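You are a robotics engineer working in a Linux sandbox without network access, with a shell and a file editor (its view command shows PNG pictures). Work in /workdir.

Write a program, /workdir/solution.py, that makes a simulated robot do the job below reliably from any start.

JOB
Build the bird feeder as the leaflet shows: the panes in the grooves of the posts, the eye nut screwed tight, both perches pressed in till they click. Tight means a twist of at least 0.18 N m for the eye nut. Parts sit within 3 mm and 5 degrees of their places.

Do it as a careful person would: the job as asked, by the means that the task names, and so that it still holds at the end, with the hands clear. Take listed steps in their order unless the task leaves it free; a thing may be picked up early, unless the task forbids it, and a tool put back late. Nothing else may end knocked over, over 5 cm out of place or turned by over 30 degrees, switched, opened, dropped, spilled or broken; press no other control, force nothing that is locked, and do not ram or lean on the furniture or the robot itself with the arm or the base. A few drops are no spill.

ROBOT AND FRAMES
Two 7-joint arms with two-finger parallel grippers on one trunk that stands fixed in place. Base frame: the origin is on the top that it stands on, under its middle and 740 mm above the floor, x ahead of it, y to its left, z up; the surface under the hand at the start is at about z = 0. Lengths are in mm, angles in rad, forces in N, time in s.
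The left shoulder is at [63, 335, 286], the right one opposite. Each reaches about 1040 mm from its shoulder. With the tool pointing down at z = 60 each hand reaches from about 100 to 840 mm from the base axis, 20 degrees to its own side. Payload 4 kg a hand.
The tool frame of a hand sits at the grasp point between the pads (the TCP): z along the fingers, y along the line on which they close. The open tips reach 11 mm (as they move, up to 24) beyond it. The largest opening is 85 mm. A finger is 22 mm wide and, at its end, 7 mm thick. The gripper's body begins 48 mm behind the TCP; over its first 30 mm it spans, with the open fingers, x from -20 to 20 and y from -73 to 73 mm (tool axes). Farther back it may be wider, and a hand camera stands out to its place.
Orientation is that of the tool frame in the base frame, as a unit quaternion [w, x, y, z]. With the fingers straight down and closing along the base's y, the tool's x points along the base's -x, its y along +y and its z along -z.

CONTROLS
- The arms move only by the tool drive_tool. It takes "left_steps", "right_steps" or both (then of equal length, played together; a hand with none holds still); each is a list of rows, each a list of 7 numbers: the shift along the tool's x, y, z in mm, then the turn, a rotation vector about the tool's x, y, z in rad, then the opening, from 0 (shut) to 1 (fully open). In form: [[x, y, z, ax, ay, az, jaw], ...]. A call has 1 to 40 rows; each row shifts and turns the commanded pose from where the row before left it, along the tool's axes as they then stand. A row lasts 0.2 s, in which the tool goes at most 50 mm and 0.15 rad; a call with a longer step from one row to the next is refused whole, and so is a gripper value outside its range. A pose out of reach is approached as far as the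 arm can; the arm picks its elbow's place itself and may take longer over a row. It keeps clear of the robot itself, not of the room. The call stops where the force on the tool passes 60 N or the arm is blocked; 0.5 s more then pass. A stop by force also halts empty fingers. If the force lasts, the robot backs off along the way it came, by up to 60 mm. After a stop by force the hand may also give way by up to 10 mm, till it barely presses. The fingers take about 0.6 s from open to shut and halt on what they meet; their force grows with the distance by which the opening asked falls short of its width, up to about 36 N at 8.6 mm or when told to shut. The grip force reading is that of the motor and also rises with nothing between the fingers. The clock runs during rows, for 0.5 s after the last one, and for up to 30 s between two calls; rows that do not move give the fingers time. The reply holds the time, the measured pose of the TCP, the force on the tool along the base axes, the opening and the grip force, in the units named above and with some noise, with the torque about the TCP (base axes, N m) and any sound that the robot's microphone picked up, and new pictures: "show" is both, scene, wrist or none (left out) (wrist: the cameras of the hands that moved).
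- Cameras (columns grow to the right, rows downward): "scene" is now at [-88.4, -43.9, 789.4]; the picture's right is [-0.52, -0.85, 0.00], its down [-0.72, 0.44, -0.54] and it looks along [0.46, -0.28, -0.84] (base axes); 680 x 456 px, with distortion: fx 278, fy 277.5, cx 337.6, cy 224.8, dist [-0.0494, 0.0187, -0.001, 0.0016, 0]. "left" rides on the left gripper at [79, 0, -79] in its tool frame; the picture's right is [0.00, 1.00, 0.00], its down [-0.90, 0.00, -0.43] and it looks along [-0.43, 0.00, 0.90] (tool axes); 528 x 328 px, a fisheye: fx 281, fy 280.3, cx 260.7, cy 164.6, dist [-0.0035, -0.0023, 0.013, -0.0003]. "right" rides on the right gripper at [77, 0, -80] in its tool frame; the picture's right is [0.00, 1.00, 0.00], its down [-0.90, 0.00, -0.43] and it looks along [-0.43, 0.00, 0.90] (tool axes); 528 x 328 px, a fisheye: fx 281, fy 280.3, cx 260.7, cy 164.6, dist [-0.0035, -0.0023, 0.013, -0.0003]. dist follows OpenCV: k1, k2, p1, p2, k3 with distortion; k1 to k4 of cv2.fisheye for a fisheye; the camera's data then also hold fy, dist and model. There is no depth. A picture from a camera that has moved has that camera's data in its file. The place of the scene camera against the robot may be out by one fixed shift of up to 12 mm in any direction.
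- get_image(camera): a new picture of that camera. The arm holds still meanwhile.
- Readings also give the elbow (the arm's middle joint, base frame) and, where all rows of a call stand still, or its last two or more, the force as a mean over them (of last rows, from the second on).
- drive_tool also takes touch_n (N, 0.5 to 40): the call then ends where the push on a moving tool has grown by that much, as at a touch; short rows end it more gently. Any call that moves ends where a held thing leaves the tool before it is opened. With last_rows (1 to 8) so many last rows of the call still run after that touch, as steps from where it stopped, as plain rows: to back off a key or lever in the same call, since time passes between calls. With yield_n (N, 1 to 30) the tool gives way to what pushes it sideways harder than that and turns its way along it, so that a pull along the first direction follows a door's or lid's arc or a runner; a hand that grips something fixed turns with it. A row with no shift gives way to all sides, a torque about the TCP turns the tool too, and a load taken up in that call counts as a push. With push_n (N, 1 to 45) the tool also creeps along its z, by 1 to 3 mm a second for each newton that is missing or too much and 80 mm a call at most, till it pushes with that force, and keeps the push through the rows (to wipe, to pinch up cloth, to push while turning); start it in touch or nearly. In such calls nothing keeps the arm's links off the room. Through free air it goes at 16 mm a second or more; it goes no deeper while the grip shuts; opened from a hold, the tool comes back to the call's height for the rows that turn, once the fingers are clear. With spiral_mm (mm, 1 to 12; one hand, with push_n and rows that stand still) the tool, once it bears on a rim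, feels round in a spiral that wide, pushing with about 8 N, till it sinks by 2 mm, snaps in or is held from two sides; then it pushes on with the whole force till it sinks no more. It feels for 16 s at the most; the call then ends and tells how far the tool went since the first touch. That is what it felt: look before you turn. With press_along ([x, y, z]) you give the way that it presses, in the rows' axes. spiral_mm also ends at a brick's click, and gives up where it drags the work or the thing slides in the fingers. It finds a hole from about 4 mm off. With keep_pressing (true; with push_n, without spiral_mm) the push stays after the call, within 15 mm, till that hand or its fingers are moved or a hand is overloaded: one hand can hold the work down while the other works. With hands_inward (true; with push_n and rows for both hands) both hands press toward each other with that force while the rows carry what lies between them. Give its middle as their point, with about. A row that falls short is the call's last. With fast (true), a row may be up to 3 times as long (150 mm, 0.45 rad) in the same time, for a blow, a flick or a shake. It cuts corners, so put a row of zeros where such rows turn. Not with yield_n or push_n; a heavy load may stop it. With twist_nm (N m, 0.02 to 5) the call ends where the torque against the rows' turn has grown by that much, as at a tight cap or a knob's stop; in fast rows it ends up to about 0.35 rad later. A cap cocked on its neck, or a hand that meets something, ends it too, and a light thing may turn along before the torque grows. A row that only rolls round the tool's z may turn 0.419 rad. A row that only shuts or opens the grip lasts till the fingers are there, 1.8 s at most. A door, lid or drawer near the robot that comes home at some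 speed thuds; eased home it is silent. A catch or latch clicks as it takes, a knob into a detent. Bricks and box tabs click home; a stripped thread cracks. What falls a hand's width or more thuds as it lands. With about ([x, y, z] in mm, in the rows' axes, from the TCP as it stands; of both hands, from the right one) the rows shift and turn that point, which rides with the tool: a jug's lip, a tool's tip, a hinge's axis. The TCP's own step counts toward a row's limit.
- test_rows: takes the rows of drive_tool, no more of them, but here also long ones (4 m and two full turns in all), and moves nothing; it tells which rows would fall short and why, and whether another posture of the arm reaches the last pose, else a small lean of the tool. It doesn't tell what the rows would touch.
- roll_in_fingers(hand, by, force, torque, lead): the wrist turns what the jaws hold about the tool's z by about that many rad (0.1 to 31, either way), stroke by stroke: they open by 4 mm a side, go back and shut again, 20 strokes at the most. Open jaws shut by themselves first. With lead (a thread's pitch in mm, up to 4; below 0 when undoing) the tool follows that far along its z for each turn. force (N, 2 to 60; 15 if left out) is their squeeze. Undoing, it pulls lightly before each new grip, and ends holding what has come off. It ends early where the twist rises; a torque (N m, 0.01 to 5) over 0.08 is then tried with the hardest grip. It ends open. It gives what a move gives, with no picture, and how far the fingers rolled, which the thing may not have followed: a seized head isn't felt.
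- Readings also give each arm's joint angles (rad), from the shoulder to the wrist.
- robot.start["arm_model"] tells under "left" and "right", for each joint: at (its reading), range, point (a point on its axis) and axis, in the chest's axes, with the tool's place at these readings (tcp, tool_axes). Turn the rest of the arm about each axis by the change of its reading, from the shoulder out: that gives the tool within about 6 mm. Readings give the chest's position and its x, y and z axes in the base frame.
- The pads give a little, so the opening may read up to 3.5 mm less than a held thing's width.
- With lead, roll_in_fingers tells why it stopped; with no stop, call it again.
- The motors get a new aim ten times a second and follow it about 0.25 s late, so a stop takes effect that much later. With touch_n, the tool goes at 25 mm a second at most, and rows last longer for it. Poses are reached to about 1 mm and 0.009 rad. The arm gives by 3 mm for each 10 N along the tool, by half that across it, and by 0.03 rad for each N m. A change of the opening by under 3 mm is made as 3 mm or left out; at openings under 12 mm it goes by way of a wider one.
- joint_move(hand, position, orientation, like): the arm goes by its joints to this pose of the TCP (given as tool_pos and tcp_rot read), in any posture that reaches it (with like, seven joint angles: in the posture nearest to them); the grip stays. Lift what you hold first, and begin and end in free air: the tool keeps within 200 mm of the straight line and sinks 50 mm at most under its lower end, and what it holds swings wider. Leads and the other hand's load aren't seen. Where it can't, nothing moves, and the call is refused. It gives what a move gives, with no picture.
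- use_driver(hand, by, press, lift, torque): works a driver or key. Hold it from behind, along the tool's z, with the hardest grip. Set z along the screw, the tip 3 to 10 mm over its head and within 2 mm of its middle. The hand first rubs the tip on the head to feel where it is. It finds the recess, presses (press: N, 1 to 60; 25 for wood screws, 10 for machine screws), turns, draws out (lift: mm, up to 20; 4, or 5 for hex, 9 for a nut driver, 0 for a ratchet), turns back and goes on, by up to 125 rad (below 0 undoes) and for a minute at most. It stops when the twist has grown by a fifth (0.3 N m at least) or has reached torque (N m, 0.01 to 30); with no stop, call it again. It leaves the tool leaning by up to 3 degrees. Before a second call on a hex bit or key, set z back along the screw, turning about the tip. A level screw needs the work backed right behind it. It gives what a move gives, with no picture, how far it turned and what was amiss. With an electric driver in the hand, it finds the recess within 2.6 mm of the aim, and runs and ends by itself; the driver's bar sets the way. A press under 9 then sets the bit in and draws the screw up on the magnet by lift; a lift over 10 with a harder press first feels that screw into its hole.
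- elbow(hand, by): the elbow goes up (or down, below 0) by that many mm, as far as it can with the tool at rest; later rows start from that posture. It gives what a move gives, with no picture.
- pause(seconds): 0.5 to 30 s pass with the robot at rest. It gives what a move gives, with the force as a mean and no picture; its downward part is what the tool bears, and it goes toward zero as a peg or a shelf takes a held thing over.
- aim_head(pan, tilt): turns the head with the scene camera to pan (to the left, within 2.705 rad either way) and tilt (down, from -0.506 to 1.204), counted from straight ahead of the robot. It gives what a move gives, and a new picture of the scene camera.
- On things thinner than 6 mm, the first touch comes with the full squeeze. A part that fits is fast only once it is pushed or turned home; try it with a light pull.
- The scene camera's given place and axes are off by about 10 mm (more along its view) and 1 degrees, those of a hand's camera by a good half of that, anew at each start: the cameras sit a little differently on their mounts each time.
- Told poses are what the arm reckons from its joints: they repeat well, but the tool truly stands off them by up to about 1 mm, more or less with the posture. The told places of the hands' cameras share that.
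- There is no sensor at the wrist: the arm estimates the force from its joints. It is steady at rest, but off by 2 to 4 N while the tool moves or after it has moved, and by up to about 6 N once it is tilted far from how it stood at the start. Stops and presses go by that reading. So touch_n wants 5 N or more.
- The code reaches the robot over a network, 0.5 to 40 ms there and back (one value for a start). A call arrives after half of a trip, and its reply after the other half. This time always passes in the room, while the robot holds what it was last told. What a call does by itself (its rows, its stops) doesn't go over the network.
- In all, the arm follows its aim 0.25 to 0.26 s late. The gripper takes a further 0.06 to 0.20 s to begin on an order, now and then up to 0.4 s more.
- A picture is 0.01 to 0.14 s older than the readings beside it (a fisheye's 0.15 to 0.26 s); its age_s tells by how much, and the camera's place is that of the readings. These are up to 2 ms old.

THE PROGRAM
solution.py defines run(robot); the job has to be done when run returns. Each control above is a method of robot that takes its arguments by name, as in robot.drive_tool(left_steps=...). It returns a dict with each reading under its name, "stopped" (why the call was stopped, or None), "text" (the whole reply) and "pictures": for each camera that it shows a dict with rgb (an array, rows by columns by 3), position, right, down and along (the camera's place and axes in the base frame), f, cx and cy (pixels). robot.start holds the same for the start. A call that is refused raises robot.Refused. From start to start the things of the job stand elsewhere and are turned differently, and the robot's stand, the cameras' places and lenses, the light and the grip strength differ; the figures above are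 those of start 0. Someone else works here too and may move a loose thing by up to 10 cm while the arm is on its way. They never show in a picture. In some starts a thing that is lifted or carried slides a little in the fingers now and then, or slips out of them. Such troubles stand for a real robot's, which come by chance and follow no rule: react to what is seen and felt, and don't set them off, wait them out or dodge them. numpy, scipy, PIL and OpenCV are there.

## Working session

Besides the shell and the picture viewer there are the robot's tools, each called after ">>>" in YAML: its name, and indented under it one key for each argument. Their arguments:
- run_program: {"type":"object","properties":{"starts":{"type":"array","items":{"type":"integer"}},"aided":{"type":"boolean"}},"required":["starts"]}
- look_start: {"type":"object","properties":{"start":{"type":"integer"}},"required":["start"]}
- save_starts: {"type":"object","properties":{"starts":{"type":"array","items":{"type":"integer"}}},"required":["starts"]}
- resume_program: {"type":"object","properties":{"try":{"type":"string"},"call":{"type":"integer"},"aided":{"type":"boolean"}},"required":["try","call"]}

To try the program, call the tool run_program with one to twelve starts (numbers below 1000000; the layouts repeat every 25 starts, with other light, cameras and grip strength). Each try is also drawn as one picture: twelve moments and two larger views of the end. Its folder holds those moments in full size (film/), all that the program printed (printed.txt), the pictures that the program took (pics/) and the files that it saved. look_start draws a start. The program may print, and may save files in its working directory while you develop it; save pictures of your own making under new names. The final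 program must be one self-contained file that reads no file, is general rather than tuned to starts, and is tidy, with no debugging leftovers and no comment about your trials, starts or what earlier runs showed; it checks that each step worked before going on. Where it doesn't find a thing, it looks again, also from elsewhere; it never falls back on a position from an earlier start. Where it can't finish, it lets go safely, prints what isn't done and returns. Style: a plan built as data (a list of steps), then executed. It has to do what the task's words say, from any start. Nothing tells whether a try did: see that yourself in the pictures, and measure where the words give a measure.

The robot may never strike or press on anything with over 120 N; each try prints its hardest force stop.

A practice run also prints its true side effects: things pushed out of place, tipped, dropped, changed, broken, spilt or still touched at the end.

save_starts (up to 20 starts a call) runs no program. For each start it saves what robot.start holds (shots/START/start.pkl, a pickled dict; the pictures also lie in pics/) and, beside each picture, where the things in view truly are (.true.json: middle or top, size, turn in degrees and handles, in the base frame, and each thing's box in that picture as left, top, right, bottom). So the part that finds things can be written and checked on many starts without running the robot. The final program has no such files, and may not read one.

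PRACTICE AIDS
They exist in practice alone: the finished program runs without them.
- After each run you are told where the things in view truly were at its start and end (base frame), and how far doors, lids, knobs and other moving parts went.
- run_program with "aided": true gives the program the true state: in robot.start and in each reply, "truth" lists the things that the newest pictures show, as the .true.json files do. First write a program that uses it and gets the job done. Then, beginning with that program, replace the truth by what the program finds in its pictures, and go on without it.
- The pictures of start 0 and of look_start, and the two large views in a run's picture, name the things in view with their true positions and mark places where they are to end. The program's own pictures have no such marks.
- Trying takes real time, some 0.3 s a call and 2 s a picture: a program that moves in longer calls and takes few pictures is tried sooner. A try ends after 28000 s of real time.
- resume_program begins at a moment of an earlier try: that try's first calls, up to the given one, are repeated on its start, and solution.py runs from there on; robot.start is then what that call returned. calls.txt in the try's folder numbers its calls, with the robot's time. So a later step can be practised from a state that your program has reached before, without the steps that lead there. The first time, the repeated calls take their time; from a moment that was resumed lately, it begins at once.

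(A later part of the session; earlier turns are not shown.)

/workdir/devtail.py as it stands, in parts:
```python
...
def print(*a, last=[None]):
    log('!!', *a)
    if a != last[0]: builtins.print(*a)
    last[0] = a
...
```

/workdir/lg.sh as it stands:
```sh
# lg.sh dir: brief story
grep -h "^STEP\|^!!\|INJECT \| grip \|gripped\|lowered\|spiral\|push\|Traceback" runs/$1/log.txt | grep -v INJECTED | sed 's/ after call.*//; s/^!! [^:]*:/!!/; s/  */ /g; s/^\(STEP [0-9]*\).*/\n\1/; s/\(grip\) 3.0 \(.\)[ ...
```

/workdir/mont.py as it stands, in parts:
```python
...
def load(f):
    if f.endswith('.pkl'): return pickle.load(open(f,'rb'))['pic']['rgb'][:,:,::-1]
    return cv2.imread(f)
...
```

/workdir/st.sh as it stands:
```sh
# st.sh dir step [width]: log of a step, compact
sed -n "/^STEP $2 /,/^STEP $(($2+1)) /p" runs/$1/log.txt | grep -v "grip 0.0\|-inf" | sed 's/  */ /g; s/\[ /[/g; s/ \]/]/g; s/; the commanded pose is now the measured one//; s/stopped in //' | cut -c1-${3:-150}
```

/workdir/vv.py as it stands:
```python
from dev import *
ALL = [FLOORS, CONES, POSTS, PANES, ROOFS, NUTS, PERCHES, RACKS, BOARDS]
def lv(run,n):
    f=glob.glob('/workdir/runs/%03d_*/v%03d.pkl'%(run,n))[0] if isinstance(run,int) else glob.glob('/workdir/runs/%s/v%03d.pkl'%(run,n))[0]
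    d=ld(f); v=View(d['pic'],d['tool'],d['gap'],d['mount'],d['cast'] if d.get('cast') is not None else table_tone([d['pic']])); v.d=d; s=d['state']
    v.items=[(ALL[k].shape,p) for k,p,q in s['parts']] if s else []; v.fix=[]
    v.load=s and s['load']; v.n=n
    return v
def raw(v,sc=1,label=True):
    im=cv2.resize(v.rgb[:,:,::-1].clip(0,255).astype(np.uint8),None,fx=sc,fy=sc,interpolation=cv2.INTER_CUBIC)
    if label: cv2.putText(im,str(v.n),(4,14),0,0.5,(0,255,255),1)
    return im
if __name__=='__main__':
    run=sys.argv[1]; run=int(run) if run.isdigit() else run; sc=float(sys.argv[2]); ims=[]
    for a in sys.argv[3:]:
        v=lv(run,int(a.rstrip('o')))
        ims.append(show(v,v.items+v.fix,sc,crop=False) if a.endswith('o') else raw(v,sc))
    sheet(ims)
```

>>> run_program:
  starts: [170,171,172,173,168,152,159,161,162,164]
  aided: true

```text
start 170: the program ran to its end; ended at 1300 s after 600 calls; force stops 0; side effects: none; picture: runs/048_start170/film.png
truly, at the start (base frame, mm): bird feeder floor middle [508.0, -267.0, 101.0], turned 100.0 degrees; seed cone middle [636.0, -22.0, 28.0], turned 87.0 degrees; grooved post middle [635.0, -613.0, 76.0], turned 90.0 degrees; feeder pane middle [432.0, -453.0, 58.0], turned 90.0 degrees; grooved post middle [635.0, -548.0, 76.0], turned 90.0 degrees; feeder pane middle [432.0, -577.0, 58.0], turned 90.0 degrees; grooved post middle [635.0, -482.0, 76.0], turned 180.0 degrees; feeder pane middle [532.0, -453.0, 58.0], turned 90.0 degrees; grooved post middle [635.0, -418.0, 76.0], turned 0.0 degrees; feeder pane middle [532.0, -577.0, 58.0], turned 90.0 degrees; feeder roof middle [479.0, 117.0, 42.0], turned 87.0 degrees; eye nut middle [501.0, -24.0, 27.0], turned 87.0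 degrees; round perch middle [610.0, 114.0, 21.0], turned 87.0 degrees; round perch middle [660.0, 111.0, 21.0], turned 87.0 degrees; cream parts board middle [537.0, 74.0, 11.0], turned 87.0 degrees; teal t-shirt middle [264.0, -745.0, 44.0], its own corners (two of the hem, then the upper outer ends) [[257.0, -748.0, 33.0], [251.0, -743.0, 7.0], [325.0, -756.0, 6.0], [181.0, -777.0, 6.0]], the middle of its top edge [262.0, -804.0, 7.0], 15% lying open
truly, at the end (base frame, mm): bird feeder floor middle [511.0, -267.0, 101.0], turned 100.0 degrees; seed cone middle [511.0, -267.0, 38.0], turned 54.0 degrees; grooved post middle [473.0, -320.0, 68.0], turned 10.0 degrees; feeder pane middle [519.0, -313.0, 80.0], turned -170.0 degrees; grooved post middle [564.0, -305.0, 68.0], turned 100.0 degrees; feeder pane middle [466.0, -276.0, 80.0], turned -80.0 degrees; grooved post middle [548.0, -214.0, 68.0], turned -170.0 degrees; feeder pane middle [503.0, -222.0, 80.0], turned -170.0 degrees; grooved post middle [458.0, -230.0, 68.0], turned -81.0 degrees; feeder pane middle [557.0, -260.0, 80.0], turned -80.0 degrees; feeder roof middle [510.0, -267.0, 161.0], turned 100.0 degrees; eye nut middle [511.0, -267.0, 220.0], turned 90.0 degrees; round perch middle [617.0, -249.0, 27.0], turned 100.0 degrees; round perch middle [404.0, -285.0, 27.0], turned -80.0 degrees; teal t-shirt middle [264.0, -745.0, 44.0], its own corners (two of the hem, then the upper outer ends) [[257.0, -748.0, 33.0], [251.0, -743.0, 7.0], [325.0, -756.0, 6.0], [181.0, -777.0, 6.0]], the middle of its top edge [262.0, -804.0, 7.0], 15% lying open; cream parts board middle [530.0, -515.0, 13.0], turned 90.0 degrees
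END after call 599 cpu 141

start 171: the program ran to its end; ended at 2103 s after 736 calls; force stops 0; side effects: none; picture: runs/048_start171/film.png
truly, at the start (base frame, mm): bird feeder floor middle [514.0, -242.0, 101.0], turned 84.0 degrees; seed cone middle [639.0, -13.0, 28.0], turned 89.0 degrees; grooved post middle [634.0, -596.0, 76.0], turned 92.0 degrees; feeder pane middle [425.0, -446.0, 58.0], turned 92.0 degrees; grooved post middle [632.0, -532.0, 76.0], turned 92.0 degrees; feeder pane middle [430.0, -570.0, 58.0], turned 92.0 degrees; grooved post middle [629.0, -467.0, 76.0], turned -178.0 degrees; feeder pane middle [525.0, -441.0, 58.0], turned 92.0 degrees; grooved post middle [626.0, -402.0, 76.0], turned 2.0 degrees; feeder pane middle [530.0, -565.0, 58.0], turned 92.0 degrees; feeder roof middle [478.0, 121.0, 42.0], turned 89.0 degrees; eye nut middle [504.0, -19.0, 27.0], turned 89.0 degrees; round perch middle [608.0, 123.0, 21.0], turned 89.0 degrees; round perch middle [658.0, 122.0, 21.0], turned 89.0 degrees; cream parts board middle [525.0, -503.0, 13.0], turned 92.0 degrees; teal t-shirt middle [264.0, -745.0, 44.0], its own corners (two of the hem, then the upper outer ends) [[257.0, -748.0, 33.0], [251.0, -743.0, 7.0], [325.0, -756.0, 6.0], [181.0, -777.0, 6.0]], the middle of its top edge [262.0, -804.0, 7.0], 15% lying open
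truly, at the end (base frame, mm): bird feeder floor middle [520.0, -216.0, 101.0], turned 84.0 degrees; seed cone middle [519.0, -216.0, 38.0], turned -179.0 degrees; grooved post middle [469.0, -257.0, 68.0], turned -6.0 degrees; feeder pane middle [475.0, -211.0, 80.0], turned -96.0 degrees; grooved post middle [571.0, -175.0, 68.0], turned 174.0 degrees; feeder pane middle [515.0, -262.0, 80.0], turned -6.0 degrees; grooved post middle [479.0, -165.0, 68.0], turned -96.0 degrees; feeder pane middle [525.0, -170.0, 80.0], turned 174.0 degrees; grooved post middle [561.0, -266.0, 68.0], turned 82.0 degrees; feeder pane middle [491.0, -365.0, 9.0], turned 99.0 degrees; feeder roof middle [520.0, -216.0, 161.0], turned 84.0 degrees; eye nut middle [520.0, -216.0, 220.0], turned -96.0 degrees; round perch middle [627.0, -227.0, 27.0], turned 84.0 degrees; round perch middle [413.0, -204.0, 27.0], turned 84.0 degrees; teal t-shirt middle [264.0, -745.0, 44.0], its own corners (two of the hem, then the upper outer ends) [[257.0, -748.0, 33.0], [251.0, -743.0, 7.0], [325.0, -756.0, 6.0], [181.0, -777.0, 6.0]], the middle of its top edge [262.0, -804.0, 7.0], 15% lying open; cream parts board middle [525.0, -503.0, 13.0], turned 93.0 degrees
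GAVE UP at 13 slide pane 4 into its grooves
END after call 735 cpu 608

start 172: the program ran to its end; ended at 205 s after 80 calls; force stops 0; side effects: none; picture: runs/048_start172/film.png
truly, at the start (base frame, mm): bird feeder floor middle [525.0, -189.0, 101.0], turned 84.0 degrees; seed cone middle [638.0, -4.0, 28.0], turned 91.0 degrees; grooved post middle [627.0, -609.0, 76.0], turned 89.0 degrees; feeder pane middle [427.0, -445.0, 58.0], turned 89.0 degrees; grooved post middle [628.0, -544.0, 76.0], turned 89.0 degrees; feeder pane middle [425.0, -569.0, 58.0], turned 89.0 degrees; grooved post middle [630.0, -479.0, 76.0], turned 179.0 degrees; feeder pane middle [527.0, -447.0, 58.0], turned 89.0 degrees; grooved post middle [631.0, -414.0, 76.0], turned -1.0 degrees; feeder pane middle [525.0, -571.0, 58.0], turned 89.0 degrees; feeder roof middle [471.0, 124.0, 42.0], turned 91.0 degrees; eye nut middle [503.0, -15.0, 27.0], turned 91.0 degrees; round perch middle [602.0, 131.0, 21.0], turned 91.0 degrees; round perch middle [652.0, 132.0, 21.0], turned 91.0 degrees; cream parts board middle [524.0, -509.0, 13.0], turned 89.0 degrees; leaflet middle [245.0, -260.0, 133.0], turned 89.0 degrees
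truly, at the end (base frame, mm): bird feeder floor middle [525.0, -189.0, 101.0], turned 84.0 degrees; seed cone middle [646.0, -3.0, 28.0], turned -170.0 degrees; grooved post middle [627.0, -609.0, 76.0], turned 89.0 degrees; feeder pane middle [427.0, -445.0, 58.0], turned 89.0 degrees; grooved post middle [628.0, -544.0, 76.0], turned 89.0 degrees; feeder pane middle [425.0, -569.0, 58.0], turned 89.0 degrees; grooved post middle [630.0, -479.0, 76.0], turned 179.0 degrees; feeder pane middle [527.0, -447.0, 58.0], turned 89.0 degrees; grooved post middle [631.0, -414.0, 76.0], turned -1.0 degrees; feeder pane middle [525.0, -571.0, 58.0], turned 89.0 degrees; feeder roof middle [471.0, 124.0, 42.0], turned 91.0 degrees; eye nut middle [503.0, -15.0, 27.0], turned 91.0 degrees; round perch middle [602.0, 131.0, 21.0], turned 91.0 degrees; round perch middle [652.0, 132.0, 21.0], turned 91.0 degrees; teal t-shirt middle [264.0, -746.0, 44.0], its own corners (two of the hem, then the upper outer ends) [[257.0, -748.0, 33.0], [251.0, -743.0, 7.0], [325.0, -756.0, 6.0], [181.0, -777.0, 6.0]], the middle of its top edge [262.0, -804.0, 7.0], 15% lying open; cream parts board middle [524.0, -509.0, 13.0], turned 89.0 degrees
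GAVE UP at 5 set the seed cone over the rod

start 173: the program ran to its end; ended at 1706 s after 732 calls; force stops 0; side effects: none; picture: runs/048_start173/film.png
truly, at the start (base frame, mm): bird feeder floor middle [507.0, -185.0, 101.0], turned 87.0 degrees; seed cone middle [637.0, -16.0, 28.0], turned 90.0 degrees; grooved post middle [618.0, -606.0, 76.0], turned 88.0 degrees; feeder pane middle [420.0, -441.0, 58.0], turned 88.0 degrees; grooved post middle [620.0, -541.0, 76.0], turned 88.0 degrees; feeder pane middle [416.0, -565.0, 58.0], turned 88.0 degrees; grooved post middle [621.0, -476.0, 76.0], turned 178.0 degrees; feeder pane middle [519.0, -444.0, 58.0], turned 88.0 degrees; grooved post middle [623.0, -411.0, 76.0], turned -2.0 degrees; feeder pane middle [516.0, -568.0, 58.0], turned 88.0 degrees; feeder roof middle [471.0, 113.0, 42.0], turned 90.0 degrees; eye nut middle [502.0, -27.0, 27.0], turned 90.0 degrees; round perch middle [601.0, 119.0, 21.0], turned 90.0 degrees; round perch middle [651.0, 119.0, 21.0], turned 90.0 degrees; cream parts board middle [516.0, -506.0, 13.0], turned 88.0 degrees; teal t-shirt middle [264.0, -745.0, 44.0], its own corners (two of the hem, then the upper outer ends) [[257.0, -748.0, 33.0], [251.0, -743.0, 7.0], [325.0, -756.0, 6.0], [181.0, -777.0, 6.0]], the middle of its top edge [262.0, -804.0, 7.0], 15% lying open
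truly, at the end (base frame, mm): bird feeder floor middle [513.0, -187.0, 101.0], turned 87.0 degrees; seed cone middle [513.0, -187.0, 38.0], turned 81.0 degrees; grooved post middle [571.0, -322.0, 66.0], turned 88.0 degrees; feeder pane middle [422.0, -441.0, 58.0], turned 88.0 degrees; grooved post middle [464.0, -230.0, 68.0], turned -3.0 degrees; feeder pane middle [418.0, -565.0, 58.0], turned 88.0 degrees; grooved post middle [561.0, -144.0, 68.0], turned 177.0 degrees; feeder pane middle [522.0, -444.0, 58.0], turned 88.0 degrees; grooved post middle [475.0, -90.0, 36.0], turned 87.0 degrees; feeder pane middle [518.0, -568.0, 58.0], turned 88.0 degrees; feeder roof middle [471.0, 113.0, 42.0], turned 90.0 degrees; eye nut middle [502.0, -27.0, 27.0], turned 90.0 degrees; round perch middle [601.0, 119.0, 21.0], turned 90.0 degrees; round perch middle [651.0, 119.0, 21.0], turned 90.0 degrees; teal t-shirt middle [264.0, -745.0, 44.0], its own corners (two of the hem, then the upper outer ends) [[257.0, -748.0, 33.0], [251.0, -743.0, 7.0], [325.0, -756.0, 6.0], [181.0, -777.0, 6.0]], the middle of its top edge [262.0, -804.0, 7.0], 15% lying open; cream parts board middle [516.0, -506.0, 13.0], turned 88.0 degrees
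GAVE UP at 8 set post 3 in its socket

start 168: the program ran to its end; ended at 1948 s after 813 calls; force stops 1, the hardest at 79 N; side effects: none; picture: runs/048_start168/film.png
truly, at the start (base frame, mm): bird feeder floor middle [522.0, -249.0, 101.0], turned 87.0 degrees; seed cone middle [631.0, -24.0, 28.0], turned 85.0 degrees; grooved post middle [632.0, -605.0, 76.0], turned 88.0 degrees; feeder pane middle [436.0, -439.0, 58.0], turned 88.0 degrees; grooved post middle [635.0, -540.0, 76.0], turned 88.0 degrees; feeder pane middle [431.0, -563.0, 58.0], turned 88.0 degrees; grooved post middle [637.0, -476.0, 76.0], turned 178.0 degrees; feeder pane middle [535.0, -442.0, 58.0], turned 88.0 degrees; grooved post middle [639.0, -411.0, 76.0], turned -2.0 degrees; feeder pane middle [531.0, -566.0, 58.0], turned 88.0 degrees; feeder roof middle [477.0, 118.0, 42.0], turned 85.0 degrees; eye nut middle [495.0, -24.0, 27.0], turned 85.0 degrees; round perch middle [607.0, 113.0, 21.0], turned 85.0 degrees; round perch middle [657.0, 109.0, 21.0], turned 85.0 degrees; leaflet middle [250.0, -214.0, 133.0], turned 90.0 degrees; cream parts board middle [533.0, 74.0, 11.0], turned 85.0 degrees
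truly, at the end (base frame, mm): bird feeder floor middle [581.0, -100.0, 101.0], turned 122.0 degrees; seed cone middle [581.0, -101.0, 38.0], turned -152.0 degrees; grooved post middle [644.0, -115.0, 68.0], turned 122.0 degrees; feeder pane middle [556.0, -61.0, 80.0], turned -148.0 degrees; grooved post middle [566.0, -164.0, 68.0], turned 32.0 degrees; feeder pane middle [620.0, -76.0, 80.0], turned -58.0 degrees; grooved post middle [596.0, -37.0, 68.0], turned -148.0 degrees; feeder pane middle [541.0, -125.0, 80.0], turned 122.0 degrees; grooved post middle [518.0, -86.0, 68.0], turned -58.0 degrees; feeder pane middle [605.0, -139.0, 80.0], turned -148.0 degrees; feeder roof middle [581.0, -100.0, 161.0], turned 122.0 degrees; eye nut middle [581.0, -100.0, 220.0], turned 90.0 degrees; round perch middle [489.0, -157.0, 27.0], turned 122.0 degrees; round perch middle [673.0, -44.0, 27.0], turned 122.0 degrees; teal t-shirt middle [264.0, -745.0, 44.0], its own corners (two of the hem, then the upper outer ends) [[257.0, -748.0, 33.0], [251.0, -743.0, 7.0], [325.0, -756.0, 6.0], [181.0, -777.0, 6.0]], the middle of its top edge [262.0, -804.0, 7.0], 15% lying open; cream parts board middle [531.0, -504.0, 13.0], turned 88.0 degrees
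END after call 810 cpu 309

start 152: the program ran to its end; ended at 1352 s after 624 calls; force stops 0; side effects: none; picture: runs/048_start152/film.png
truly, at the start (base frame, mm): bird feeder floor middle [512.0, -213.0, 101.0], turned 89.0 degrees; seed cone middle [639.0, -38.0, 28.0], turned 91.0 degrees; grooved post middle [621.0, -611.0, 76.0], turned 88.0 degrees; feeder pane middle [423.0, -445.0, 58.0], turned 88.0 degrees; grooved post middle [623.0, -546.0, 76.0], turned 88.0 degrees; feeder pane middle [419.0, -569.0, 58.0], turned 88.0 degrees; grooved post middle [625.0, -481.0, 76.0], turned 178.0 degrees; feeder pane middle [523.0, -448.0, 58.0], turned 88.0 degrees; grooved post middle [627.0, -416.0, 76.0], turned -2.0 degrees; feeder pane middle [519.0, -572.0, 58.0], turned 88.0 degrees; feeder roof middle [472.0, 89.0, 42.0], turned 91.0 degrees; eye nut middle [504.0, -50.0, 27.0], turned 91.0 degrees; round perch middle [603.0, 96.0, 21.0], turned 91.0 degrees; round perch middle [653.0, 97.0, 21.0], turned 91.0 degrees; cream parts board middle [519.0, -510.0, 13.0], turned 88.0 degrees; leaflet middle [244.0, -234.0, 133.0], turned 90.0 degrees
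truly, at the end (base frame, mm): bird feeder floor middle [510.0, -211.0, 101.0], turned 89.0 degrees; seed cone middle [509.0, -211.0, 38.0], turned 66.0 degrees; grooved post middle [557.0, -166.0, 68.0], turned 178.0 degrees; feeder pane middle [463.0, -211.0, 80.0], turned -91.0 degrees; grooved post middle [462.0, -256.0, 68.0], turned -1.0 degrees; feeder pane middle [555.0, -213.0, 80.0], turned 88.0 degrees; grooved post middle [464.0, -164.0, 68.0], turned -92.0 degrees; feeder pane middle [510.0, -165.0, 80.0], turned 178.0 degrees; grooved post middle [554.0, -258.0, 68.0], turned 89.0 degrees; feeder pane middle [508.0, -257.0, 80.0], turned -1.0 degrees; feeder roof middle [510.0, -211.0, 161.0], turned 89.0 degrees; eye nut middle [510.0, -211.0, 220.0], turned 89.0 degrees; round perch middle [618.0, -214.0, 27.0], turned 89.0 degrees; round perch middle [402.0, -208.0, 27.0], turned 88.0 degrees; teal t-shirt middle [264.0, -746.0, 44.0], its own corners (two of the hem, then the upper outer ends) [[257.0, -748.0, 33.0], [251.0, -743.0, 7.0], [325.0, -756.0, 6.0], [181.0, -777.0, 6.0]], the middle of its top edge [262.0, -804.0, 7.0], 15% lying open; cream parts board middle [519.0, -510.0, 13.0], turned 88.0 degrees
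END after call 623 cpu 138

start 159: the program ran to its end; ended at 2015 s after 921 calls; force stops 0; side effects: none; picture: runs/048_start159/film.png
truly, at the start (base frame, mm): bird feeder floor middle [528.0, -226.0, 101.0], turned 91.0 degrees; seed cone middle [636.0, -35.0, 28.0], turned 89.0 degrees; grooved post middle [618.0, -584.0, 76.0], turned 90.0 degrees; feeder pane middle [415.0, -425.0, 58.0], turned 90.0 degrees; grooved post middle [618.0, -519.0, 76.0], turned 90.0 degrees; feeder pane middle [416.0, -549.0, 58.0], turned 90.0 degrees; grooved post middle [618.0, -454.0, 76.0], turned -180.0 degrees; feeder pane middle [515.0, -425.0, 58.0], turned 90.0 degrees; grooved post middle [618.0, -389.0, 76.0], turned 0.0 degrees; feeder pane middle [516.0, -549.0, 58.0], turned 90.0 degrees; feeder roof middle [473.0, 97.0, 42.0], turned 89.0 degrees; eye nut middle [501.0, -44.0, 27.0], turned 89.0 degrees; round perch middle [603.0, 100.0, 21.0], turned 89.0 degrees; round perch middle [653.0, 100.0, 21.0], turned 89.0 degrees; cream parts board middle [513.0, -487.0, 13.0], turned 90.0 degrees; cream parts board middle [532.0, 56.0, 11.0], turned 89.0 degrees
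truly, at the end (base frame, mm): bird feeder floor middle [529.0, -225.0, 101.0], turned 91.0 degrees; seed cone middle [529.0, -225.0, 38.0], turned 53.0 degrees; grooved post middle [484.0, -272.0, 68.0], turned 1.0 degrees; feeder pane middle [531.0, -271.0, 80.0], turned 1.0 degrees; grooved post middle [576.0, -270.0, 68.0], turned 91.0 degrees; feeder pane middle [484.0, -226.0, 80.0], turned -89.0 degrees; grooved post middle [575.0, -178.0, 68.0], turned -179.0 degrees; grooved post middle [483.0, -180.0, 68.0], turned -89.0 degrees; feeder pane middle [576.0, -224.0, 80.0], turned -89.0 degrees; feeder roof middle [530.0, -224.0, 161.0], turned 1.0 degrees; eye nut middle [529.0, -225.0, 220.0], turned 90.0 degrees; round perch middle [421.0, -226.0, 27.0], turned 91.0 degrees; round perch middle [637.0, -224.0, 27.0], turned 91.0 degrees; teal t-shirt middle [264.0, -745.0, 44.0], its own corners (two of the hem, then the upper outer ends) [[257.0, -748.0, 33.0], [251.0, -743.0, 7.0], [325.0, -756.0, 6.0], [181.0, -777.0, 6.0]], the middle of its top edge [262.0, -804.0, 7.0], 15% lying open; cream parts board middle [504.0, -488.0, 13.0], turned 90.0 degrees; splint basket middle [270.0, -752.0, 28.0], turned 90.0 degrees
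END after call 919 cpu 265

start 161: the program ran to its end; ended at 1266 s after 443 calls; force stops 0; side effects: none; picture: runs/048_start161/film.png
truly, at the start (base frame, mm): bird feeder floor middle [511.0, -220.0, 101.0], turned 92.0 degrees; seed cone middle [638.0, -34.0, 28.0], turned 86.0 degrees; grooved post middle [637.0, -576.0, 76.0], turned 92.0 degrees; feeder pane middle [430.0, -423.0, 58.0], turned 92.0 degrees; grooved post middle [635.0, -511.0, 76.0], turned 92.0 degrees; feeder pane middle [433.0, -546.0, 58.0], turned 92.0 degrees; grooved post middle [633.0, -446.0, 76.0], turned -178.0 degrees; feeder pane middle [529.0, -420.0, 58.0], turned 92.0 degrees; grooved post middle [631.0, -381.0, 76.0], turned 2.0 degrees; feeder pane middle [533.0, -544.0, 58.0], turned 92.0 degrees; feeder roof middle [481.0, 107.0, 42.0], turned 86.0 degrees; eye nut middle [502.0, -35.0, 27.0], turned 86.0 degrees; round perch middle [612.0, 103.0, 21.0], turned 86.0 degrees; round perch middle [662.0, 100.0, 21.0], turned 86.0 degrees; cream parts board middle [539.0, 63.0, 11.0], turned 86.0 degrees; leaflet middle [246.0, -287.0, 133.0], turned 86.0 degrees
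truly, at the end (base frame, mm): bird feeder floor middle [512.0, -220.0, 101.0], turned 92.0 degrees; seed cone middle [512.0, -220.0, 38.0], turned -152.0 degrees; grooved post middle [637.0, -576.0, 76.0], turned 92.0 degrees; feeder pane middle [430.0, -423.0, 58.0], turned 92.0 degrees; grooved post middle [635.0, -511.0, 76.0], turned 92.0 degrees; feeder pane middle [433.0, -546.0, 58.0], turned 92.0 degrees; grooved post middle [594.0, -309.0, 66.0], turned -174.0 degrees; feeder pane middle [530.0, -420.0, 58.0], turned 92.0 degrees; grooved post middle [464.0, -176.0, 68.0], turned -88.0 degrees; feeder pane middle [533.0, -544.0, 58.0], turned 92.0 degrees; feeder roof middle [481.0, 107.0, 42.0], turned 86.0 degrees; eye nut middle [502.0, -35.0, 27.0], turned 86.0 degrees; round perch middle [612.0, 103.0, 21.0], turned 86.0 degrees; round perch middle [662.0, 100.0, 21.0], turned 86.0 degrees; teal t-shirt middle [264.0, -746.0, 44.0], its own corners (two of the hem, then the upper outer ends) [[257.0, -748.0, 33.0], [251.0, -743.0, 7.0], [325.0, -756.0, 6.0], [181.0, -777.0, 6.0]], the middle of its top edge [262.0, -804.0, 7.0], 15% lying open; cream parts board middle [529.0, -482.0, 13.0], turned 92.0 degrees
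GAVE UP at 7 set post 2 in its socket

start 162: the program ran to its end; ended at 2476 s after 894 calls; force stops 0; side effects: none; picture: runs/048_start162/film.png
truly, at the start (base frame, mm): bird feeder floor middle [539.0, -229.0, 101.0], turned 103.0 degrees; seed cone middle [639.0, -8.0, 28.0], turned 91.0 degrees; grooved post middle [635.0, -613.0, 76.0], turned 90.0 degrees; feeder pane middle [432.0, -453.0, 58.0], turned 90.0 degrees; grooved post middle [635.0, -548.0, 76.0], turned 90.0 degrees; feeder pane middle [432.0, -577.0, 58.0], turned 90.0 degrees; grooved post middle [635.0, -483.0, 76.0], turned 180.0 degrees; feeder pane middle [532.0, -453.0, 58.0], turned 90.0 degrees; grooved post middle [635.0, -418.0, 76.0], turned 0.0 degrees; feeder pane middle [532.0, -577.0, 58.0], turned 90.0 degrees; feeder roof middle [473.0, 120.0, 42.0], turned 91.0 degrees; eye nut middle [505.0, -19.0, 27.0], turned 91.0 degrees; round perch middle [603.0, 127.0, 21.0], turned 91.0 degrees; round perch middle [653.0, 128.0, 21.0], turned 91.0 degrees; leaflet middle [264.0, -250.0, 133.0], turned 91.0 degrees; cream parts board middle [533.0, 81.0, 11.0], turned 91.0 degrees
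truly, at the end (base frame, mm): bird feeder floor middle [542.0, -229.0, 101.0], turned 104.0 degrees; seed cone middle [542.0, -229.0, 38.0], turned 140.0 degrees; grooved post middle [508.0, -284.0, 68.0], turned 13.0 degrees; feeder pane middle [553.0, -273.0, 80.0], turned -166.0 degrees; grooved post middle [597.0, -262.0, 68.0], turned 104.0 degrees; feeder pane middle [497.0, -239.0, 80.0], turned -76.0 degrees; grooved post middle [575.0, -173.0, 68.0], turned -166.0 degrees; feeder pane middle [531.0, -184.0, 80.0], turned -166.0 degrees; grooved post middle [486.0, -195.0, 68.0], turned -76.0 degrees; feeder pane middle [586.0, -217.0, 80.0], turned -76.0 degrees; feeder roof middle [541.0, -229.0, 161.0], turned 13.0 degrees; eye nut middle [542.0, -229.0, 220.0], turned -45.0 degrees; round perch middle [335.0, -220.0, 5.0], turned 102.0 degrees; round perch middle [653.0, 128.0, 21.0], turned 91.0 degrees; teal t-shirt middle [264.0, -746.0, 44.0], its own corners (two of the hem, then the upper outer ends) [[257.0, -748.0, 33.0], [251.0, -743.0, 7.0], [325.0, -756.0, 6.0], [181.0, -777.0, 6.0]], the middle of its top edge [262.0, -804.0, 7.0], 15% lying open; cream parts board middle [531.0, -519.0, 13.0], turned 91.0 degrees
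GAVE UP at 17 lay perch 1 in its notches

start 164: the program ran to its end; ended at 1785 s after 859 calls; force stops 0; side effects: none; picture: runs/048_start164/film.png
truly, at the start (base frame, mm): bird feeder floor middle [504.0, -190.0, 101.0], turned 89.0 degrees; seed cone middle [636.0, -15.0, 28.0], turned 89.0 degrees; grooved post middle [627.0, -599.0, 76.0], turned 91.0 degrees; feeder pane middle [421.0, -444.0, 58.0], turned 91.0 degrees; grooved post middle [626.0, -534.0, 76.0], turned 91.0 degrees; feeder pane middle [423.0, -568.0, 58.0], turned 91.0 degrees; grooved post middle [624.0, -469.0, 76.0], turned -179.0 degrees; feeder pane middle [521.0, -442.0, 58.0], turned 91.0 degrees; grooved post middle [623.0, -404.0, 76.0], turned 1.0 degrees; feeder pane middle [523.0, -566.0, 58.0], turned 91.0 degrees; feeder roof middle [472.0, 117.0, 42.0], turned 89.0 degrees; eye nut middle [500.0, -23.0, 27.0], turned 89.0 degrees; round perch middle [603.0, 121.0, 21.0], turned 89.0 degrees; round perch middle [653.0, 120.0, 21.0], turned 89.0 degrees; cream parts board middle [520.0, -504.0, 13.0], turned 91.0 degrees; leaflet middle [243.0, -238.0, 133.0], turned 90.0 degrees
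truly, at the end (base frame, mm): bird feeder floor middle [504.0, -163.0, 101.0], turned 89.0 degrees; seed cone middle [504.0, -163.0, 38.0], turned 85.0 degrees; grooved post middle [550.0, -210.0, 68.0], turned 90.0 degrees; feeder pane middle [504.0, -209.0, 80.0], turned 0.0 degrees; grooved post middle [551.0, -118.0, 68.0], turned 179.0 degrees; feeder pane middle [550.0, -164.0, 80.0], turned 89.0 degrees; grooved post middle [457.0, -209.0, 68.0], turned -1.0 degrees; feeder pane middle [505.0, -117.0, 80.0], turned 180.0 degrees; grooved post middle [458.0, -117.0, 68.0], turned -89.0 degrees; feeder pane middle [458.0, -163.0, 80.0], turned -91.0 degrees; feeder roof middle [505.0, -163.0, 161.0], turned 89.0 degrees; eye nut middle [504.0, -163.0, 220.0], turned 89.0 degrees; round perch middle [612.0, -165.0, 27.0], turned 89.0 degrees; round perch middle [396.0, -162.0, 27.0], turned 89.0 degrees; teal t-shirt middle [264.0, -746.0, 44.0], its own corners (two of the hem, then the upper outer ends) [[257.0, -748.0, 33.0], [251.0, -743.0, 7.0], [325.0, -756.0, 6.0], [181.0, -777.0, 6.0]], the middle of its top edge [262.0, -804.0, 7.0], 15% lying open; cream parts board middle [520.0, -504.0, 13.0], turned 91.0 degrees
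END after call 858 cpu 231
```

```bash
cd /workdir; for s in 170 171 172 173 168 152 159 161 162 164; do echo "== $s"; grep "^!!\|^INJECT" runs/048_start$s/log.txt | grep -v "INJECTED" | sed -E 's/^INJECT ([a-z ]+) [0-9].*/INJ \1/; s/^!! [^:]*: //' | uniq -c | awk '{$1=($1>1?$1"x":""); printf "%s;", $0}'; echo; done
```

```text
== 170
 INJ post;2x INJ pane; the pane does not go in; INJ roof;2x INJ eye nut; INJ perch; !! END after call 599 cpu 141;
== 171
 INJ post;2x INJ pane;12x no grip fits the pane; !! GAVE UP at 13 slide pane 4 into its grooves;2x INJ eye nut; !! END after call 735 cpu 608;
== 172
 INJ seed cone;3x the left hand met something on its way; !! GAVE UP at 5 set the seed cone over the rod;
== 173
 INJ post;8x the post does not go in; the post does not seem to sit as it should; INJ post;11x the post is not to be seen; !! GAVE UP at 8 set post 3 in its socket;
== 168
 INJ post; the part slipped out of the fingers; the pane is no longer between the pads; INJ pane;3x the pane is not to be seen; the pane is not where it was seen; the pane is not to be seen;2x INJ eye nut; the right hand met something on its way;3x no grip fits the eye nut; the perch is not where it was seen; !! END after call 810 cpu 309;
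== 152
 the views of the board do not agree; INJ seed cone; INJ post; INJ pane; the part slipped out of the fingers; INJ roof;2x INJ eye nut; !! END after call 623 cpu 138;
== 159
 INJ seed cone; the part slipped out of the fingers; INJ post; the post is not to be seen;2x INJ pane;2x the pane does not go in; the fingers missed the pane; the pane is not where it was seen; the part slipped out of the fingers; the pane is not where it was seen; the part slipped out of the fingers; INJ roof; the roof is no longer between the pads;2x INJ eye nut; !! END after call 919 cpu 265;
== 161
 INJ post;11x the post is not to be seen; !! GAVE UP at 7 set post 2 in its socket;
== 162
 INJ seed cone; INJ post; INJ pane;2x the fingers missed the pane;9x no grip fits the pane; INJ roof;2x INJ eye nut; INJ perch; the perch is not to be seen;10x the fingers missed the perch; !! GAVE UP at 17 lay perch 1 in its notches;
== 164
2x INJ post; the fingers missed the post; INJ pane; no grip fits the pane;5x the pane does not go in; INJ roof; INJ eye nut; !! END after call 858 cpu 231;
```

```bash
cd /workdir && sh st.sh 048_start172 5 170 | head -40
```

```text
STEP 5 set the seed cone over the rod after call 37 t 99.9 cpu 20
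 grip 3.0 right 4.95 0 [629.51 -1.76 55.91] [-180. 44.9 165.] [518.11 -185.07 65.99] [-180. 44.9 144.5] 0
 seen seed cone v[17] 0.81 moved [-0.21 -0.06 0.11] [-0.1 0.3 0.] -> [637.41 -3.94 8.02] [-0.1 0.4 -15.]
 gripped 16.7 [0.36 0.07 0.29]
INJECT seed cone 5 24 [609.72 -49.95 90.27] [-0. 0.8 -20.2]
!! set the seed cone over the rod: INJECTED
 seen eye nut v[18, 19, 20] 0.81 moved [0.11 0.2 -0.47] [-0.6 -0.3 -2.9] -> [502.61 -16.03 8.65] [-0.8 -0.4 85.8]
 seen seed cone v[18, 19, 20] 0.00 moved [-30.42 -161.3 -72.63] [0.1 -0.8 -0.] -> [524.67 -190.59 18.12] [0.1 -0. -5.5]
 seen seed cone v[18, 19, 20] 0.84 moved [12.97 -37.7 -63.16] [-30.8 -115.3 1.8] -> [608.11 -89.55 26.96] [120.8 20.8 -111.6]
 seen seed cone v[21, 22, 23] 0.76 moved [-0.13 0.3 0.] [0.8 1.1 -0.] -> [608.33 -89.4 26.77] [-150.9 -58.3 113.8]
 grip 3.0 left -2.18 9 [572.69 -71.81 28.9] [162.9 46.7 140.4] [619.86 -14.25 42.] [-179.8 -69.9 29.8] 0
 seen seed cone v[24] 0.83 moved [0.18 0.23 -0.04] [0.2 -0.1 -0.] -> [608.37 -89.21 26.99] [156.5 -59.7 173.9]
 gripped 17.3 [-0.16 -0.13 -0.01]
 [72 t187] row 27 (left hand): the arm was blocked (forearm on something outside)
!! set the seed cone over the rod: the left hand met something on its way
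 [73 t194] row 26 (left hand): the arm was blocked (forearm on something outside) | ODD left [1.6, 1.5, 1.9, 1.3, -0.8, 1.0, -0.9] [616.3, -20.6, 283.6]
!! set the seed cone over the rod: the left hand met something on its way
 [74 t195] row 5 (left hand): the arm was blocked (forearm on something outside) | ODD left [1.6, 1.6, 1.9, 1.4, -0.8, 1.0, -0.9] [621.5, -14.2, 267.9]
!! set the seed cone over the rod: the left hand met something on its way
!! GAVE UP at 5 set the seed cone over the rod
 [75 t196] ODD left [1.6, 1.6, 1.9, 1.4, -0.8, 1.0, -0.9] [621.7, -13.6, 271.7]
 [76 t198] row 5 (left hand): the arm was blocked (forearm on something outside)
 [77 t199] row 7 (left hand): the arm was blocked (forearm on something outside)
 [78 t200] heard: thud
 settle False [0.4 -1.5 1.9]
```

```bash
cd /workdir && cat src/35_search.py; sh st.sh 048_start161 7 150 | grep -v "seen pane\|seen board\|seen floor\|seen plain\|seen perch\|seen roof\|seen eye\|settle" | head -24
```

```text
# ---------------------------------------------------------------- searching for a thing

CHANCE = np.random.default_rng(1)
BEARINGS, UNSEEN = 8, 0.3
LEVELS = (0.0, BOARD_TOP, BOARD_TOP, DECK)
CLIMB = ((9, 5, 150), (7, 5, 100), (5, 3, 80), (4, 3, 60), (3, 3, 40), (2.5, 1, 36), (2, 1, 30), (1.2, 1, 30))


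def on_table(points):
    return np.all((points > (335, -780, -1)) & (points < (TABLE_EDGE, 380, 260)), axis=-1)


class Chart:
    """Half-size maps of what a picture holds beside the known things: a shape's colour, and edges by bearing."""

    def __init__(self, view, shape, others):
        self.view, self.shape = view, shape
        grid = np.stack(np.meshgrid(*(np.arange(0, size - 1, 2.0) for size in view.size)), axis=-1)
        maps = view.compare(grid.reshape(-1, 2), shape, others)
        self.depth, face, self.colour = (np.float32(each).reshape(grid.shape[:2]) for each in maps)
        known = (cv2.morphologyEx(face, cv2.MORPH_GRADIENT, np.ones((3, 3))) > 0) | (face == ROOM)
        dx, dy = (cv2.Sobel(view.smooth, -1, *order, scale=1 / 8) for order in ((1, 0), (0, 1)))
        slopes = [np.linalg.norm(dy * np.cos(a) - dx * np.sin(a), axis=2) for a in np.arange(BEARINGS) * np.pi / BEARINGS]
        edges = [clearness(slopes[k] - 1.5 * slopes[k - BEARINGS // 2]) for k in range(BEARINGS)]
        edges = [cv2.resize(edge, known.shape[::-1], interpolation=cv2.INTER_AREA) * ~known for edge in edges]
        self.edges = {width: np.array([np.maximum(cv2.GaussianBlur(cv2.dilate(edge, np.ones((width, width))), (0, 0), 0.4 * width),
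                                                  UNSEEN * known) for edge in edges]) for width in (5, 3, 1)}

    def cells(self, points):
        """The pixels of some points, their rows and columns in the maps, and whether the picture shows them."""
        pixels = self.view.project(points)
        columns, rows = np.moveaxis((pixels / 2).round().clip(0, self.view.size // 2 - 1).astype(int), -1, 0)
        far = np.linalg.norm(points - self.view.camera[:3, 3], axis=-1)
        return pixels, rows, columns, self.view.inside(pixels) & (far < self.depth[rows, columns] + 4)

    def colour_at(self, points):
        _, rows, columns, shown = self.cells(points)
        return np.where(shown, self.colour[rows, columns], UNSEEN)

    def colour_merit(self, turns, places):
        return self.colour_at(some(self.shape.core, 10) @ turns.transpose(0, 2, 1) + places[:, None]).mean(1)

    def edge_merit(self, turns, places, width):
        marks = some(self.shape.marks, 24 if width > 1 else 60)
        points, tangents = (marks[:, k:k + 3] @ turns.transpose(0, 2, 1) for k in (0, 3))
        points += places[:, None]
        points += marks[:, 6:7] * unit(np.cross(tangents, self.view.camera[:3, 3] - points))
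        pixels, rows, columns, shown = self.cells(points)
        run = self.view.project(points + tangents) - pixels
        bearings = (np.arctan2(run[..., 1], run[..., 0]) * BEARINGS / np.pi).round().astype(int) % BEARINGS
        return np.where(shown, self.edges[width][bearings, rows, columns], 0.6 * UNSEEN).mean(1)


def scattered(kind, seeds, count, tumbled):
    """Random poses that each cover one of the seeds: at rest on a level, or also slanting and higher up."""
    shape = kind.shape
    slant = CHANCE.normal(size=(count, 3)) * (1, 1, 0) * CHANCE.choice((0, 0.15, 0.5, 1.3), (count, 1)) * tumbled
    turns = Rotation.from_euler("z", CHANCE.uniform(0, 2 * np.pi, (count, 1))) * Rotation.from_rotvec(slant)
    turns = turns.as_matrix() @ CHANCE.choice(kind.lies if tumbled else [np.eye(4)], count)[:, :3, :3]
    places = CHANCE.choice(seeds, count) - np.einsum("nij,nj->ni", turns, CHANCE.choice(shape.core, count))
    resting = -(turns[:, 2] @ shape.skin[ConvexHull(shape.skin).vertices].T).min(1)
    resting += CHANCE.choice(LEVELS, count) * bool(kind.grips)
    places[:, 2] = np.where(CHANCE.random(count) < 0.25 * tumbled, np.maximum(places[:, 2], resting), resting)
    return turns, places


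def climb(charts, kind, turns, places, tumbled):
    """Shakes each pose about, less and less, and keeps what suits the pictures better."""
    middle, size = (kind.shape.low + kind.shape.high) / 2, np.linalg.norm(kind.shape.high - kind.shape.low)
    freedom = np.array([1, 1, bool(kind.grips), tumbled, tumbled, 1]) / np.repeat([1, 0.4 * size], 3)
    for stride, width, keep in CLIMB:
        steps = CHANCE.normal(size=(len(turns), 30, 6)) * freedom * stride * np.linspace(0, 1.5, 30)[:, None]
        middles = (places + turns @ middle)[:, None] + steps[..., :3]
        turns = Rotation.from_rotvec(steps[..., 3:].reshape(-1, 3)).as_matrix() @ turns.repeat(30, axis=0)
        places = middles.reshape(-1, 3) - turns @ middle
        merits = sum(chart.edge_merit(turns, places, width) + 0.6 * chart.colour_merit(turns, places) for chart in charts)
        best = merits.reshape(-1, 30).argmax(1) + 30 * np.arange(len(steps))
        best = best[np.argsort(-merits[best])[:keep]]
        turns, places = turns[best], places[best]
    return [np.vstack([np.c_[axes, place], (0, 0, 0, 1)]) for axes, place in zip(turns, places)]


def guesses(kind, views, others, middle, radius, tumbled):
    """Rough poses near a place where the pictures may show a thing of this kind, the likeliest first."""
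    charts = [Chart(view, kind.shape, others) for view in views]
    seeds = CHANCE.uniform(-1, 1, (250000, 3)) * (radius, radius, 0) + (*middle[:2], 0)
    seeds[:, 2] = CHANCE.exponential(45 if tumbled else 20, len(seeds))
    seeds = seeds[on_table(seeds)]
    colours = np.prod([chart.colour_at(seeds) for chart in charts], axis=0) ** (1 / len(charts))
    odds = (colours - UNSEEN - 0.03).clip(1e-4) ** 2
    turns, places = scattered(kind, CHANCE.choice(seeds, 3000, p=odds / odds.sum()), 220000 if tumbled else 45000, tumbled)
    merits = sum(chart.colour_merit(turns, places) for chart in charts)
    best = np.argsort(-merits)[:len(merits) // 3]
    turns, places, merits = turns[best], places[best], merits[best]
    merits = 0.6 * merits + sum(chart.edge_merit(turns, places, 5) for chart in charts)
    best = np.argsort(-merits)[:240]
    poses = []
    for pose in climb(charts, kind, turns[best], places[best], tumbled):
        if len(poses) < 5 and all(apart(kind, pose, other) > 5 for other in poses):
            poses.append(pose)
            yield pose


def apart(kind, a, b):
    """How far two poses of a thing are from each other, at its farthest point."""
    points = some(kind.shape.skin, 30)
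    return min(np.linalg.norm(apply(a @ spin, points) - apply(b, points), axis=1).max() for spin in kind.turns)


FAINT, SURE, QUITE_SURE = 0.4, 0.55, 0.7


def sureness(shape, pose, share, views, others):
    """How well both edges and colours bear a fitted pose out (0 to 1). Glass has faint edges but a telling colour."""
    colour = colour_share(shape, pose, views, others)
    return min(share * min(colour / 0.36, 1.0) + 0.35 * max(colour - 0.45, 0) * (shape is PANE), 1.0)


def rests(kind, pose, others):
    """Whether a pose is on the table, on a board with its rests, or against something. Slender things need a prop to stand."""
    heights = apply(pose, kind.shape.skin)[:, 2]
    lies = (heights.mean() if kind.slender else heights.min()) < 20
    propped = lies or any(kind.shape.gap(other, inv(pose) @ where, 4.0) < 4 for other, where in others)
    return propped and heights.min() > -6 or not kind.grips


def clashes(shape, pose, others):
    return any(other.distance(apply(inv(where) @ pose, shape.core), 0.0) < -2.5 for other, where in others)


def recognise(kind, poses, views, slack, others, guessed=False, margin=0.0):
    """Fits a thing near each of some poses, and then as its twins; returns the best pose and how sure it is.

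    The slack is across and up (mm), then in tilt (degrees). A pose may not reach into things of the same kind,
    nor a guessed one into any. A twin has to suit the pictures better by the margin.
    """
    shape = kind.shape
    solid = [other for other in others if guessed or other[0] is shape]
    middle, size = (shape.low + shape.high) / 2, np.linalg.norm((shape.high - shape.low)[:2])

    def refined(pose, across, up, tilt):
        spin = np.clip(np.degrees(2 * across / size), 3, 20) if pose[2, 2] > 0.9 else 3
        pivot = shift(*apply(pose, middle))
        pose, share = fit(shape, pose, views, (across, across, up, tilt, tilt, spin), others, pivot)
        possible = on_table(apply(pose, middle)) and rests(kind, pose, others) and not clashes(shape, pose, solid)
        return pose, sureness(shape, pose, share, views, others) * possible

    def merit(pose):
        return support(shape, pose, views, others, 0.0) + margin * (apart(kind, pose, best) < 8) - 100 * (pose[2, 2] < -0.7)

    best, sure = max((refined(pose, *slack) for pose in poses), key=lambda each: each[1], default=(None, 0.0))
    if not kind.twins or sure < 0.6 * SURE:
        return best, sure
    twins = [UPRIGHT, *kind.twins]
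    found = [refined(best @ twin, min(slack[0], 1.5), *slack[1:]) for twin in twins if (best @ twin)[2, 2] > -0.7]
    pose, sure = max([(best, sure)] + found, key=lambda each: merit(each[0]))
    return max((pose @ twin for twin in twins), key=merit), sure
STEP 7 set post 2 in its socket after call 75 t 183.9 cpu 24
 grip 3.0 right 5.46 1 [633.44 -446.12 132.98] [179.9 0.2 -89.3] [556.31 -172.3 125.18] [-179.9 0.1 -87.9] 0.0
 seen post v[25] 0.98 moved [0.06 -0.07 -0.12] [0. 0.2 0.] -> [633.19 -445.71 9.86] [-0.1 0.1 -179.3]
 gripped 18.1 [0.01 -0.33 0.06]
INJECT post 10 24 [595.44 -309.07 55.96] [-0. 0.2 -178.2]
!! set post 2 in its socket: INJECTED
 seen post v[26, 27, 28] 0.31 moved [32.86 -44.91 -53.96] [-0.1 -2.5 -89.] -> [561.35 -265.16 1.94] [1.3 -1.7 92.7]
 seen post v[26, 27, 28] 0.69 moved [-2.26 -5.9 -56.34] [-2.3 1.6 5.6] -> [597.67 -303.05 -0.37] [-2.2 1.9 -172.7]
 seen post: none
 seen post v[32, 33, 34] 0.39 moved [32.23 -48.87 -55.93] [-1.4 1.5 104.4] -> [561.86 -261.17 -0.02] [0.4 1.7 -73.8]
 seen post: none
 seen post v[35, 36, 37] 0.96 moved [0.05 0.17 0.67] [0. -0. 0.3] -> [635.25 -510.9 10.8] [0.1 -0.1 92.]
 seen post v[35, 36, 37] 0.02 moved [-31.32 74.04 -45.75] [-1.7 -1.2 -179.7] -> [629.18 -382.06 10.23] [0.8 -1.2 2.1]
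 seen post: none
 seen post: none
 seen post v[38, 39, 40] 0.52 moved [208.52 -162.07 -14.33] [100.2 -40.4 -100.9] -> [382.02 -153.55 41.18] [88.6 45. 91.8]
 seen post v[41, 42, 43] 0.38 moved [1.49 -5.37 3.] [0.7 1.1 -94.4] -> [385.23 -156.15 36.39] [-90. 40.6 -87.9]
!! set post 2 in its socket: the post is not to be seen
 seen post v[44, 45, 46] 0.36 moved [38.45 -140.38 -54.69] [0.5 0.5 -77.7] -> [552.8 -169.91 1.28] [-0.1 0.6 104.1]
 seen post v[44, 45, 46] 0.62 moved [-0.08 -4.94 -49.95] [-0.3 -0.3 80.7] -> [595.51 -304.09 6.02] [-0.2 0. -97.5]
 seen post v[47, 48, 49] 0.50 moved [-0.04 0.26 0.7] [0.2 0.5 -88.6] -> [595.78 -304.08 6.71] [-0.2 0.3 173.8]
 [144 t373] ODD right [0.6, -0.0, 0.1, 2.0, 0.2, 1.0, 2.2] [384.4, -190.5, 282.6]
 [145 t374] ODD right [0.6, -0.0, 0.1, 2.0, 0.2, 1.0, 2.2] [384.6, -190.3, 282.6]
 seen post v[50, 51, 52] 0.29 moved [125.19 -46.14 -54.7] [2.5 -2.3 178.8] -> [469.04 -266.8 0.94] [-1.4 -1.8 0.6]
```

```bash
cd /workdir && OMP_NUM_THREADS=1 python3 vv.py 048_start161 1 26 27 28 29 30 31; cat > tt.py <<'E'
# tt.py run view name: truth entries
import pickle,sys
for v in sys.argv[2].split(','):
    d=pickle.load(open('runs/%s/v%03d.pkl'%(sys.argv[1],int(v)),'rb'))
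    for t in d['truth'] or []:
        if sys.argv[3] in t['name']: print(v,d['call'],t['centre'],t['size'],t['yaw'],t['tilt'])
E
python3 tt.py 048_start161 29 post; cat src/30_vision.py | sed -n '/^def fit(/,$p'
```

```text
29 96 [637.0, -576.0, 76.0] [18.0, 18.0, 131.0] 92.0 0
29 96 [635.0, -511.0, 76.0] [18.0, 18.0, 131.0] 92.0 0
29 96 [594.0, -309.0, 66.0] [18.0, 18.0, 131.0] -174.0 0
29 96 [464.0, -176.0, 68.0] [18.0, 18.0, 131.0] -88.0 0
def fit(shape, pose, views, slack, others=(), pivot=None):
    """Refines a pose on the edges in some pictures; returns it and the share of its marks that were found.

    The slack (mm, then degrees) holds along the axes of the pivot, a pose that is the shape's own if left out.
    """
    pivot = pose if pivot is None else pivot
    rest, slack = inv(pivot) @ pose, spread(slack)
    step = sweep(shape, pivot, rest, views, slack, others)
    for reach in (2.5, 1.5, 1.5):
        pairs = [(view, *match(view, shape, pivot @ twist(step) @ rest, others, reach)) for view in views]
        step = solve(lambda x: misses(pairs, pivot @ twist(x) @ rest), step, slack, 0.3 * reach)
    return pivot @ twist(step) @ rest, share_found(pairs)


def fit_mount(shape, pose, views, slack, others, seen):
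    """As fit, but it also mends the mount that the views share, in place. Each view has seen the shape at some pose."""
    mount = views[0].mount
    seen = [fit(shape, where, [view], (2, 2, 3, 0.5, 0.5, 1), others)[0] for view, where in zip(views, seen)]
    step, slack = np.r_[np.zeros(6), mount], np.r_[spread(slack), 8, 8, 8, 0.012, 0.012, 0.012]
    for reach, softness in ((1.5, 8.0), (3.0, 1.0), (2.0, 0.6), (1.5, 0.45)):
        pairs = [(view, *match(view, shape, where, others, reach)) for view, where in zip(views, seen)]
        step = solve(lambda x: misses(pairs, pose @ twist(x), x[6:]), step, slack, softness)
        mount[:] = step[6:]
        seen = [pose @ twist(step)] * len(views)
    return seen[0], share_found(pairs)


def colour_share(shape, pose, views, others):
    """About 1 where the colours show the shape, 0.5 where it is of a colour with what is behind it, 0 where not."""
    colours = np.concatenate([view.colouring(shape, pose, others) for view in views])
    return colours.sum() / max(len(colours), 5)


def support(shape, pose, views, others, crowded=0.3):
    """How much more of a shape's outline is seen than is missing."""
    total = 0.0
    for view in views:
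        _, pixels, normals, labels = view.outline(shape, pose, others)
        if len(pixels):
            offset, clear = view.edges(pixels, normals, 1.5)
            total += np.sum((np.sqrt(clear) * np.exp(-offset ** 2) - 0.5) * weights_of(pixels, normals, labels, crowded))
    return total
```

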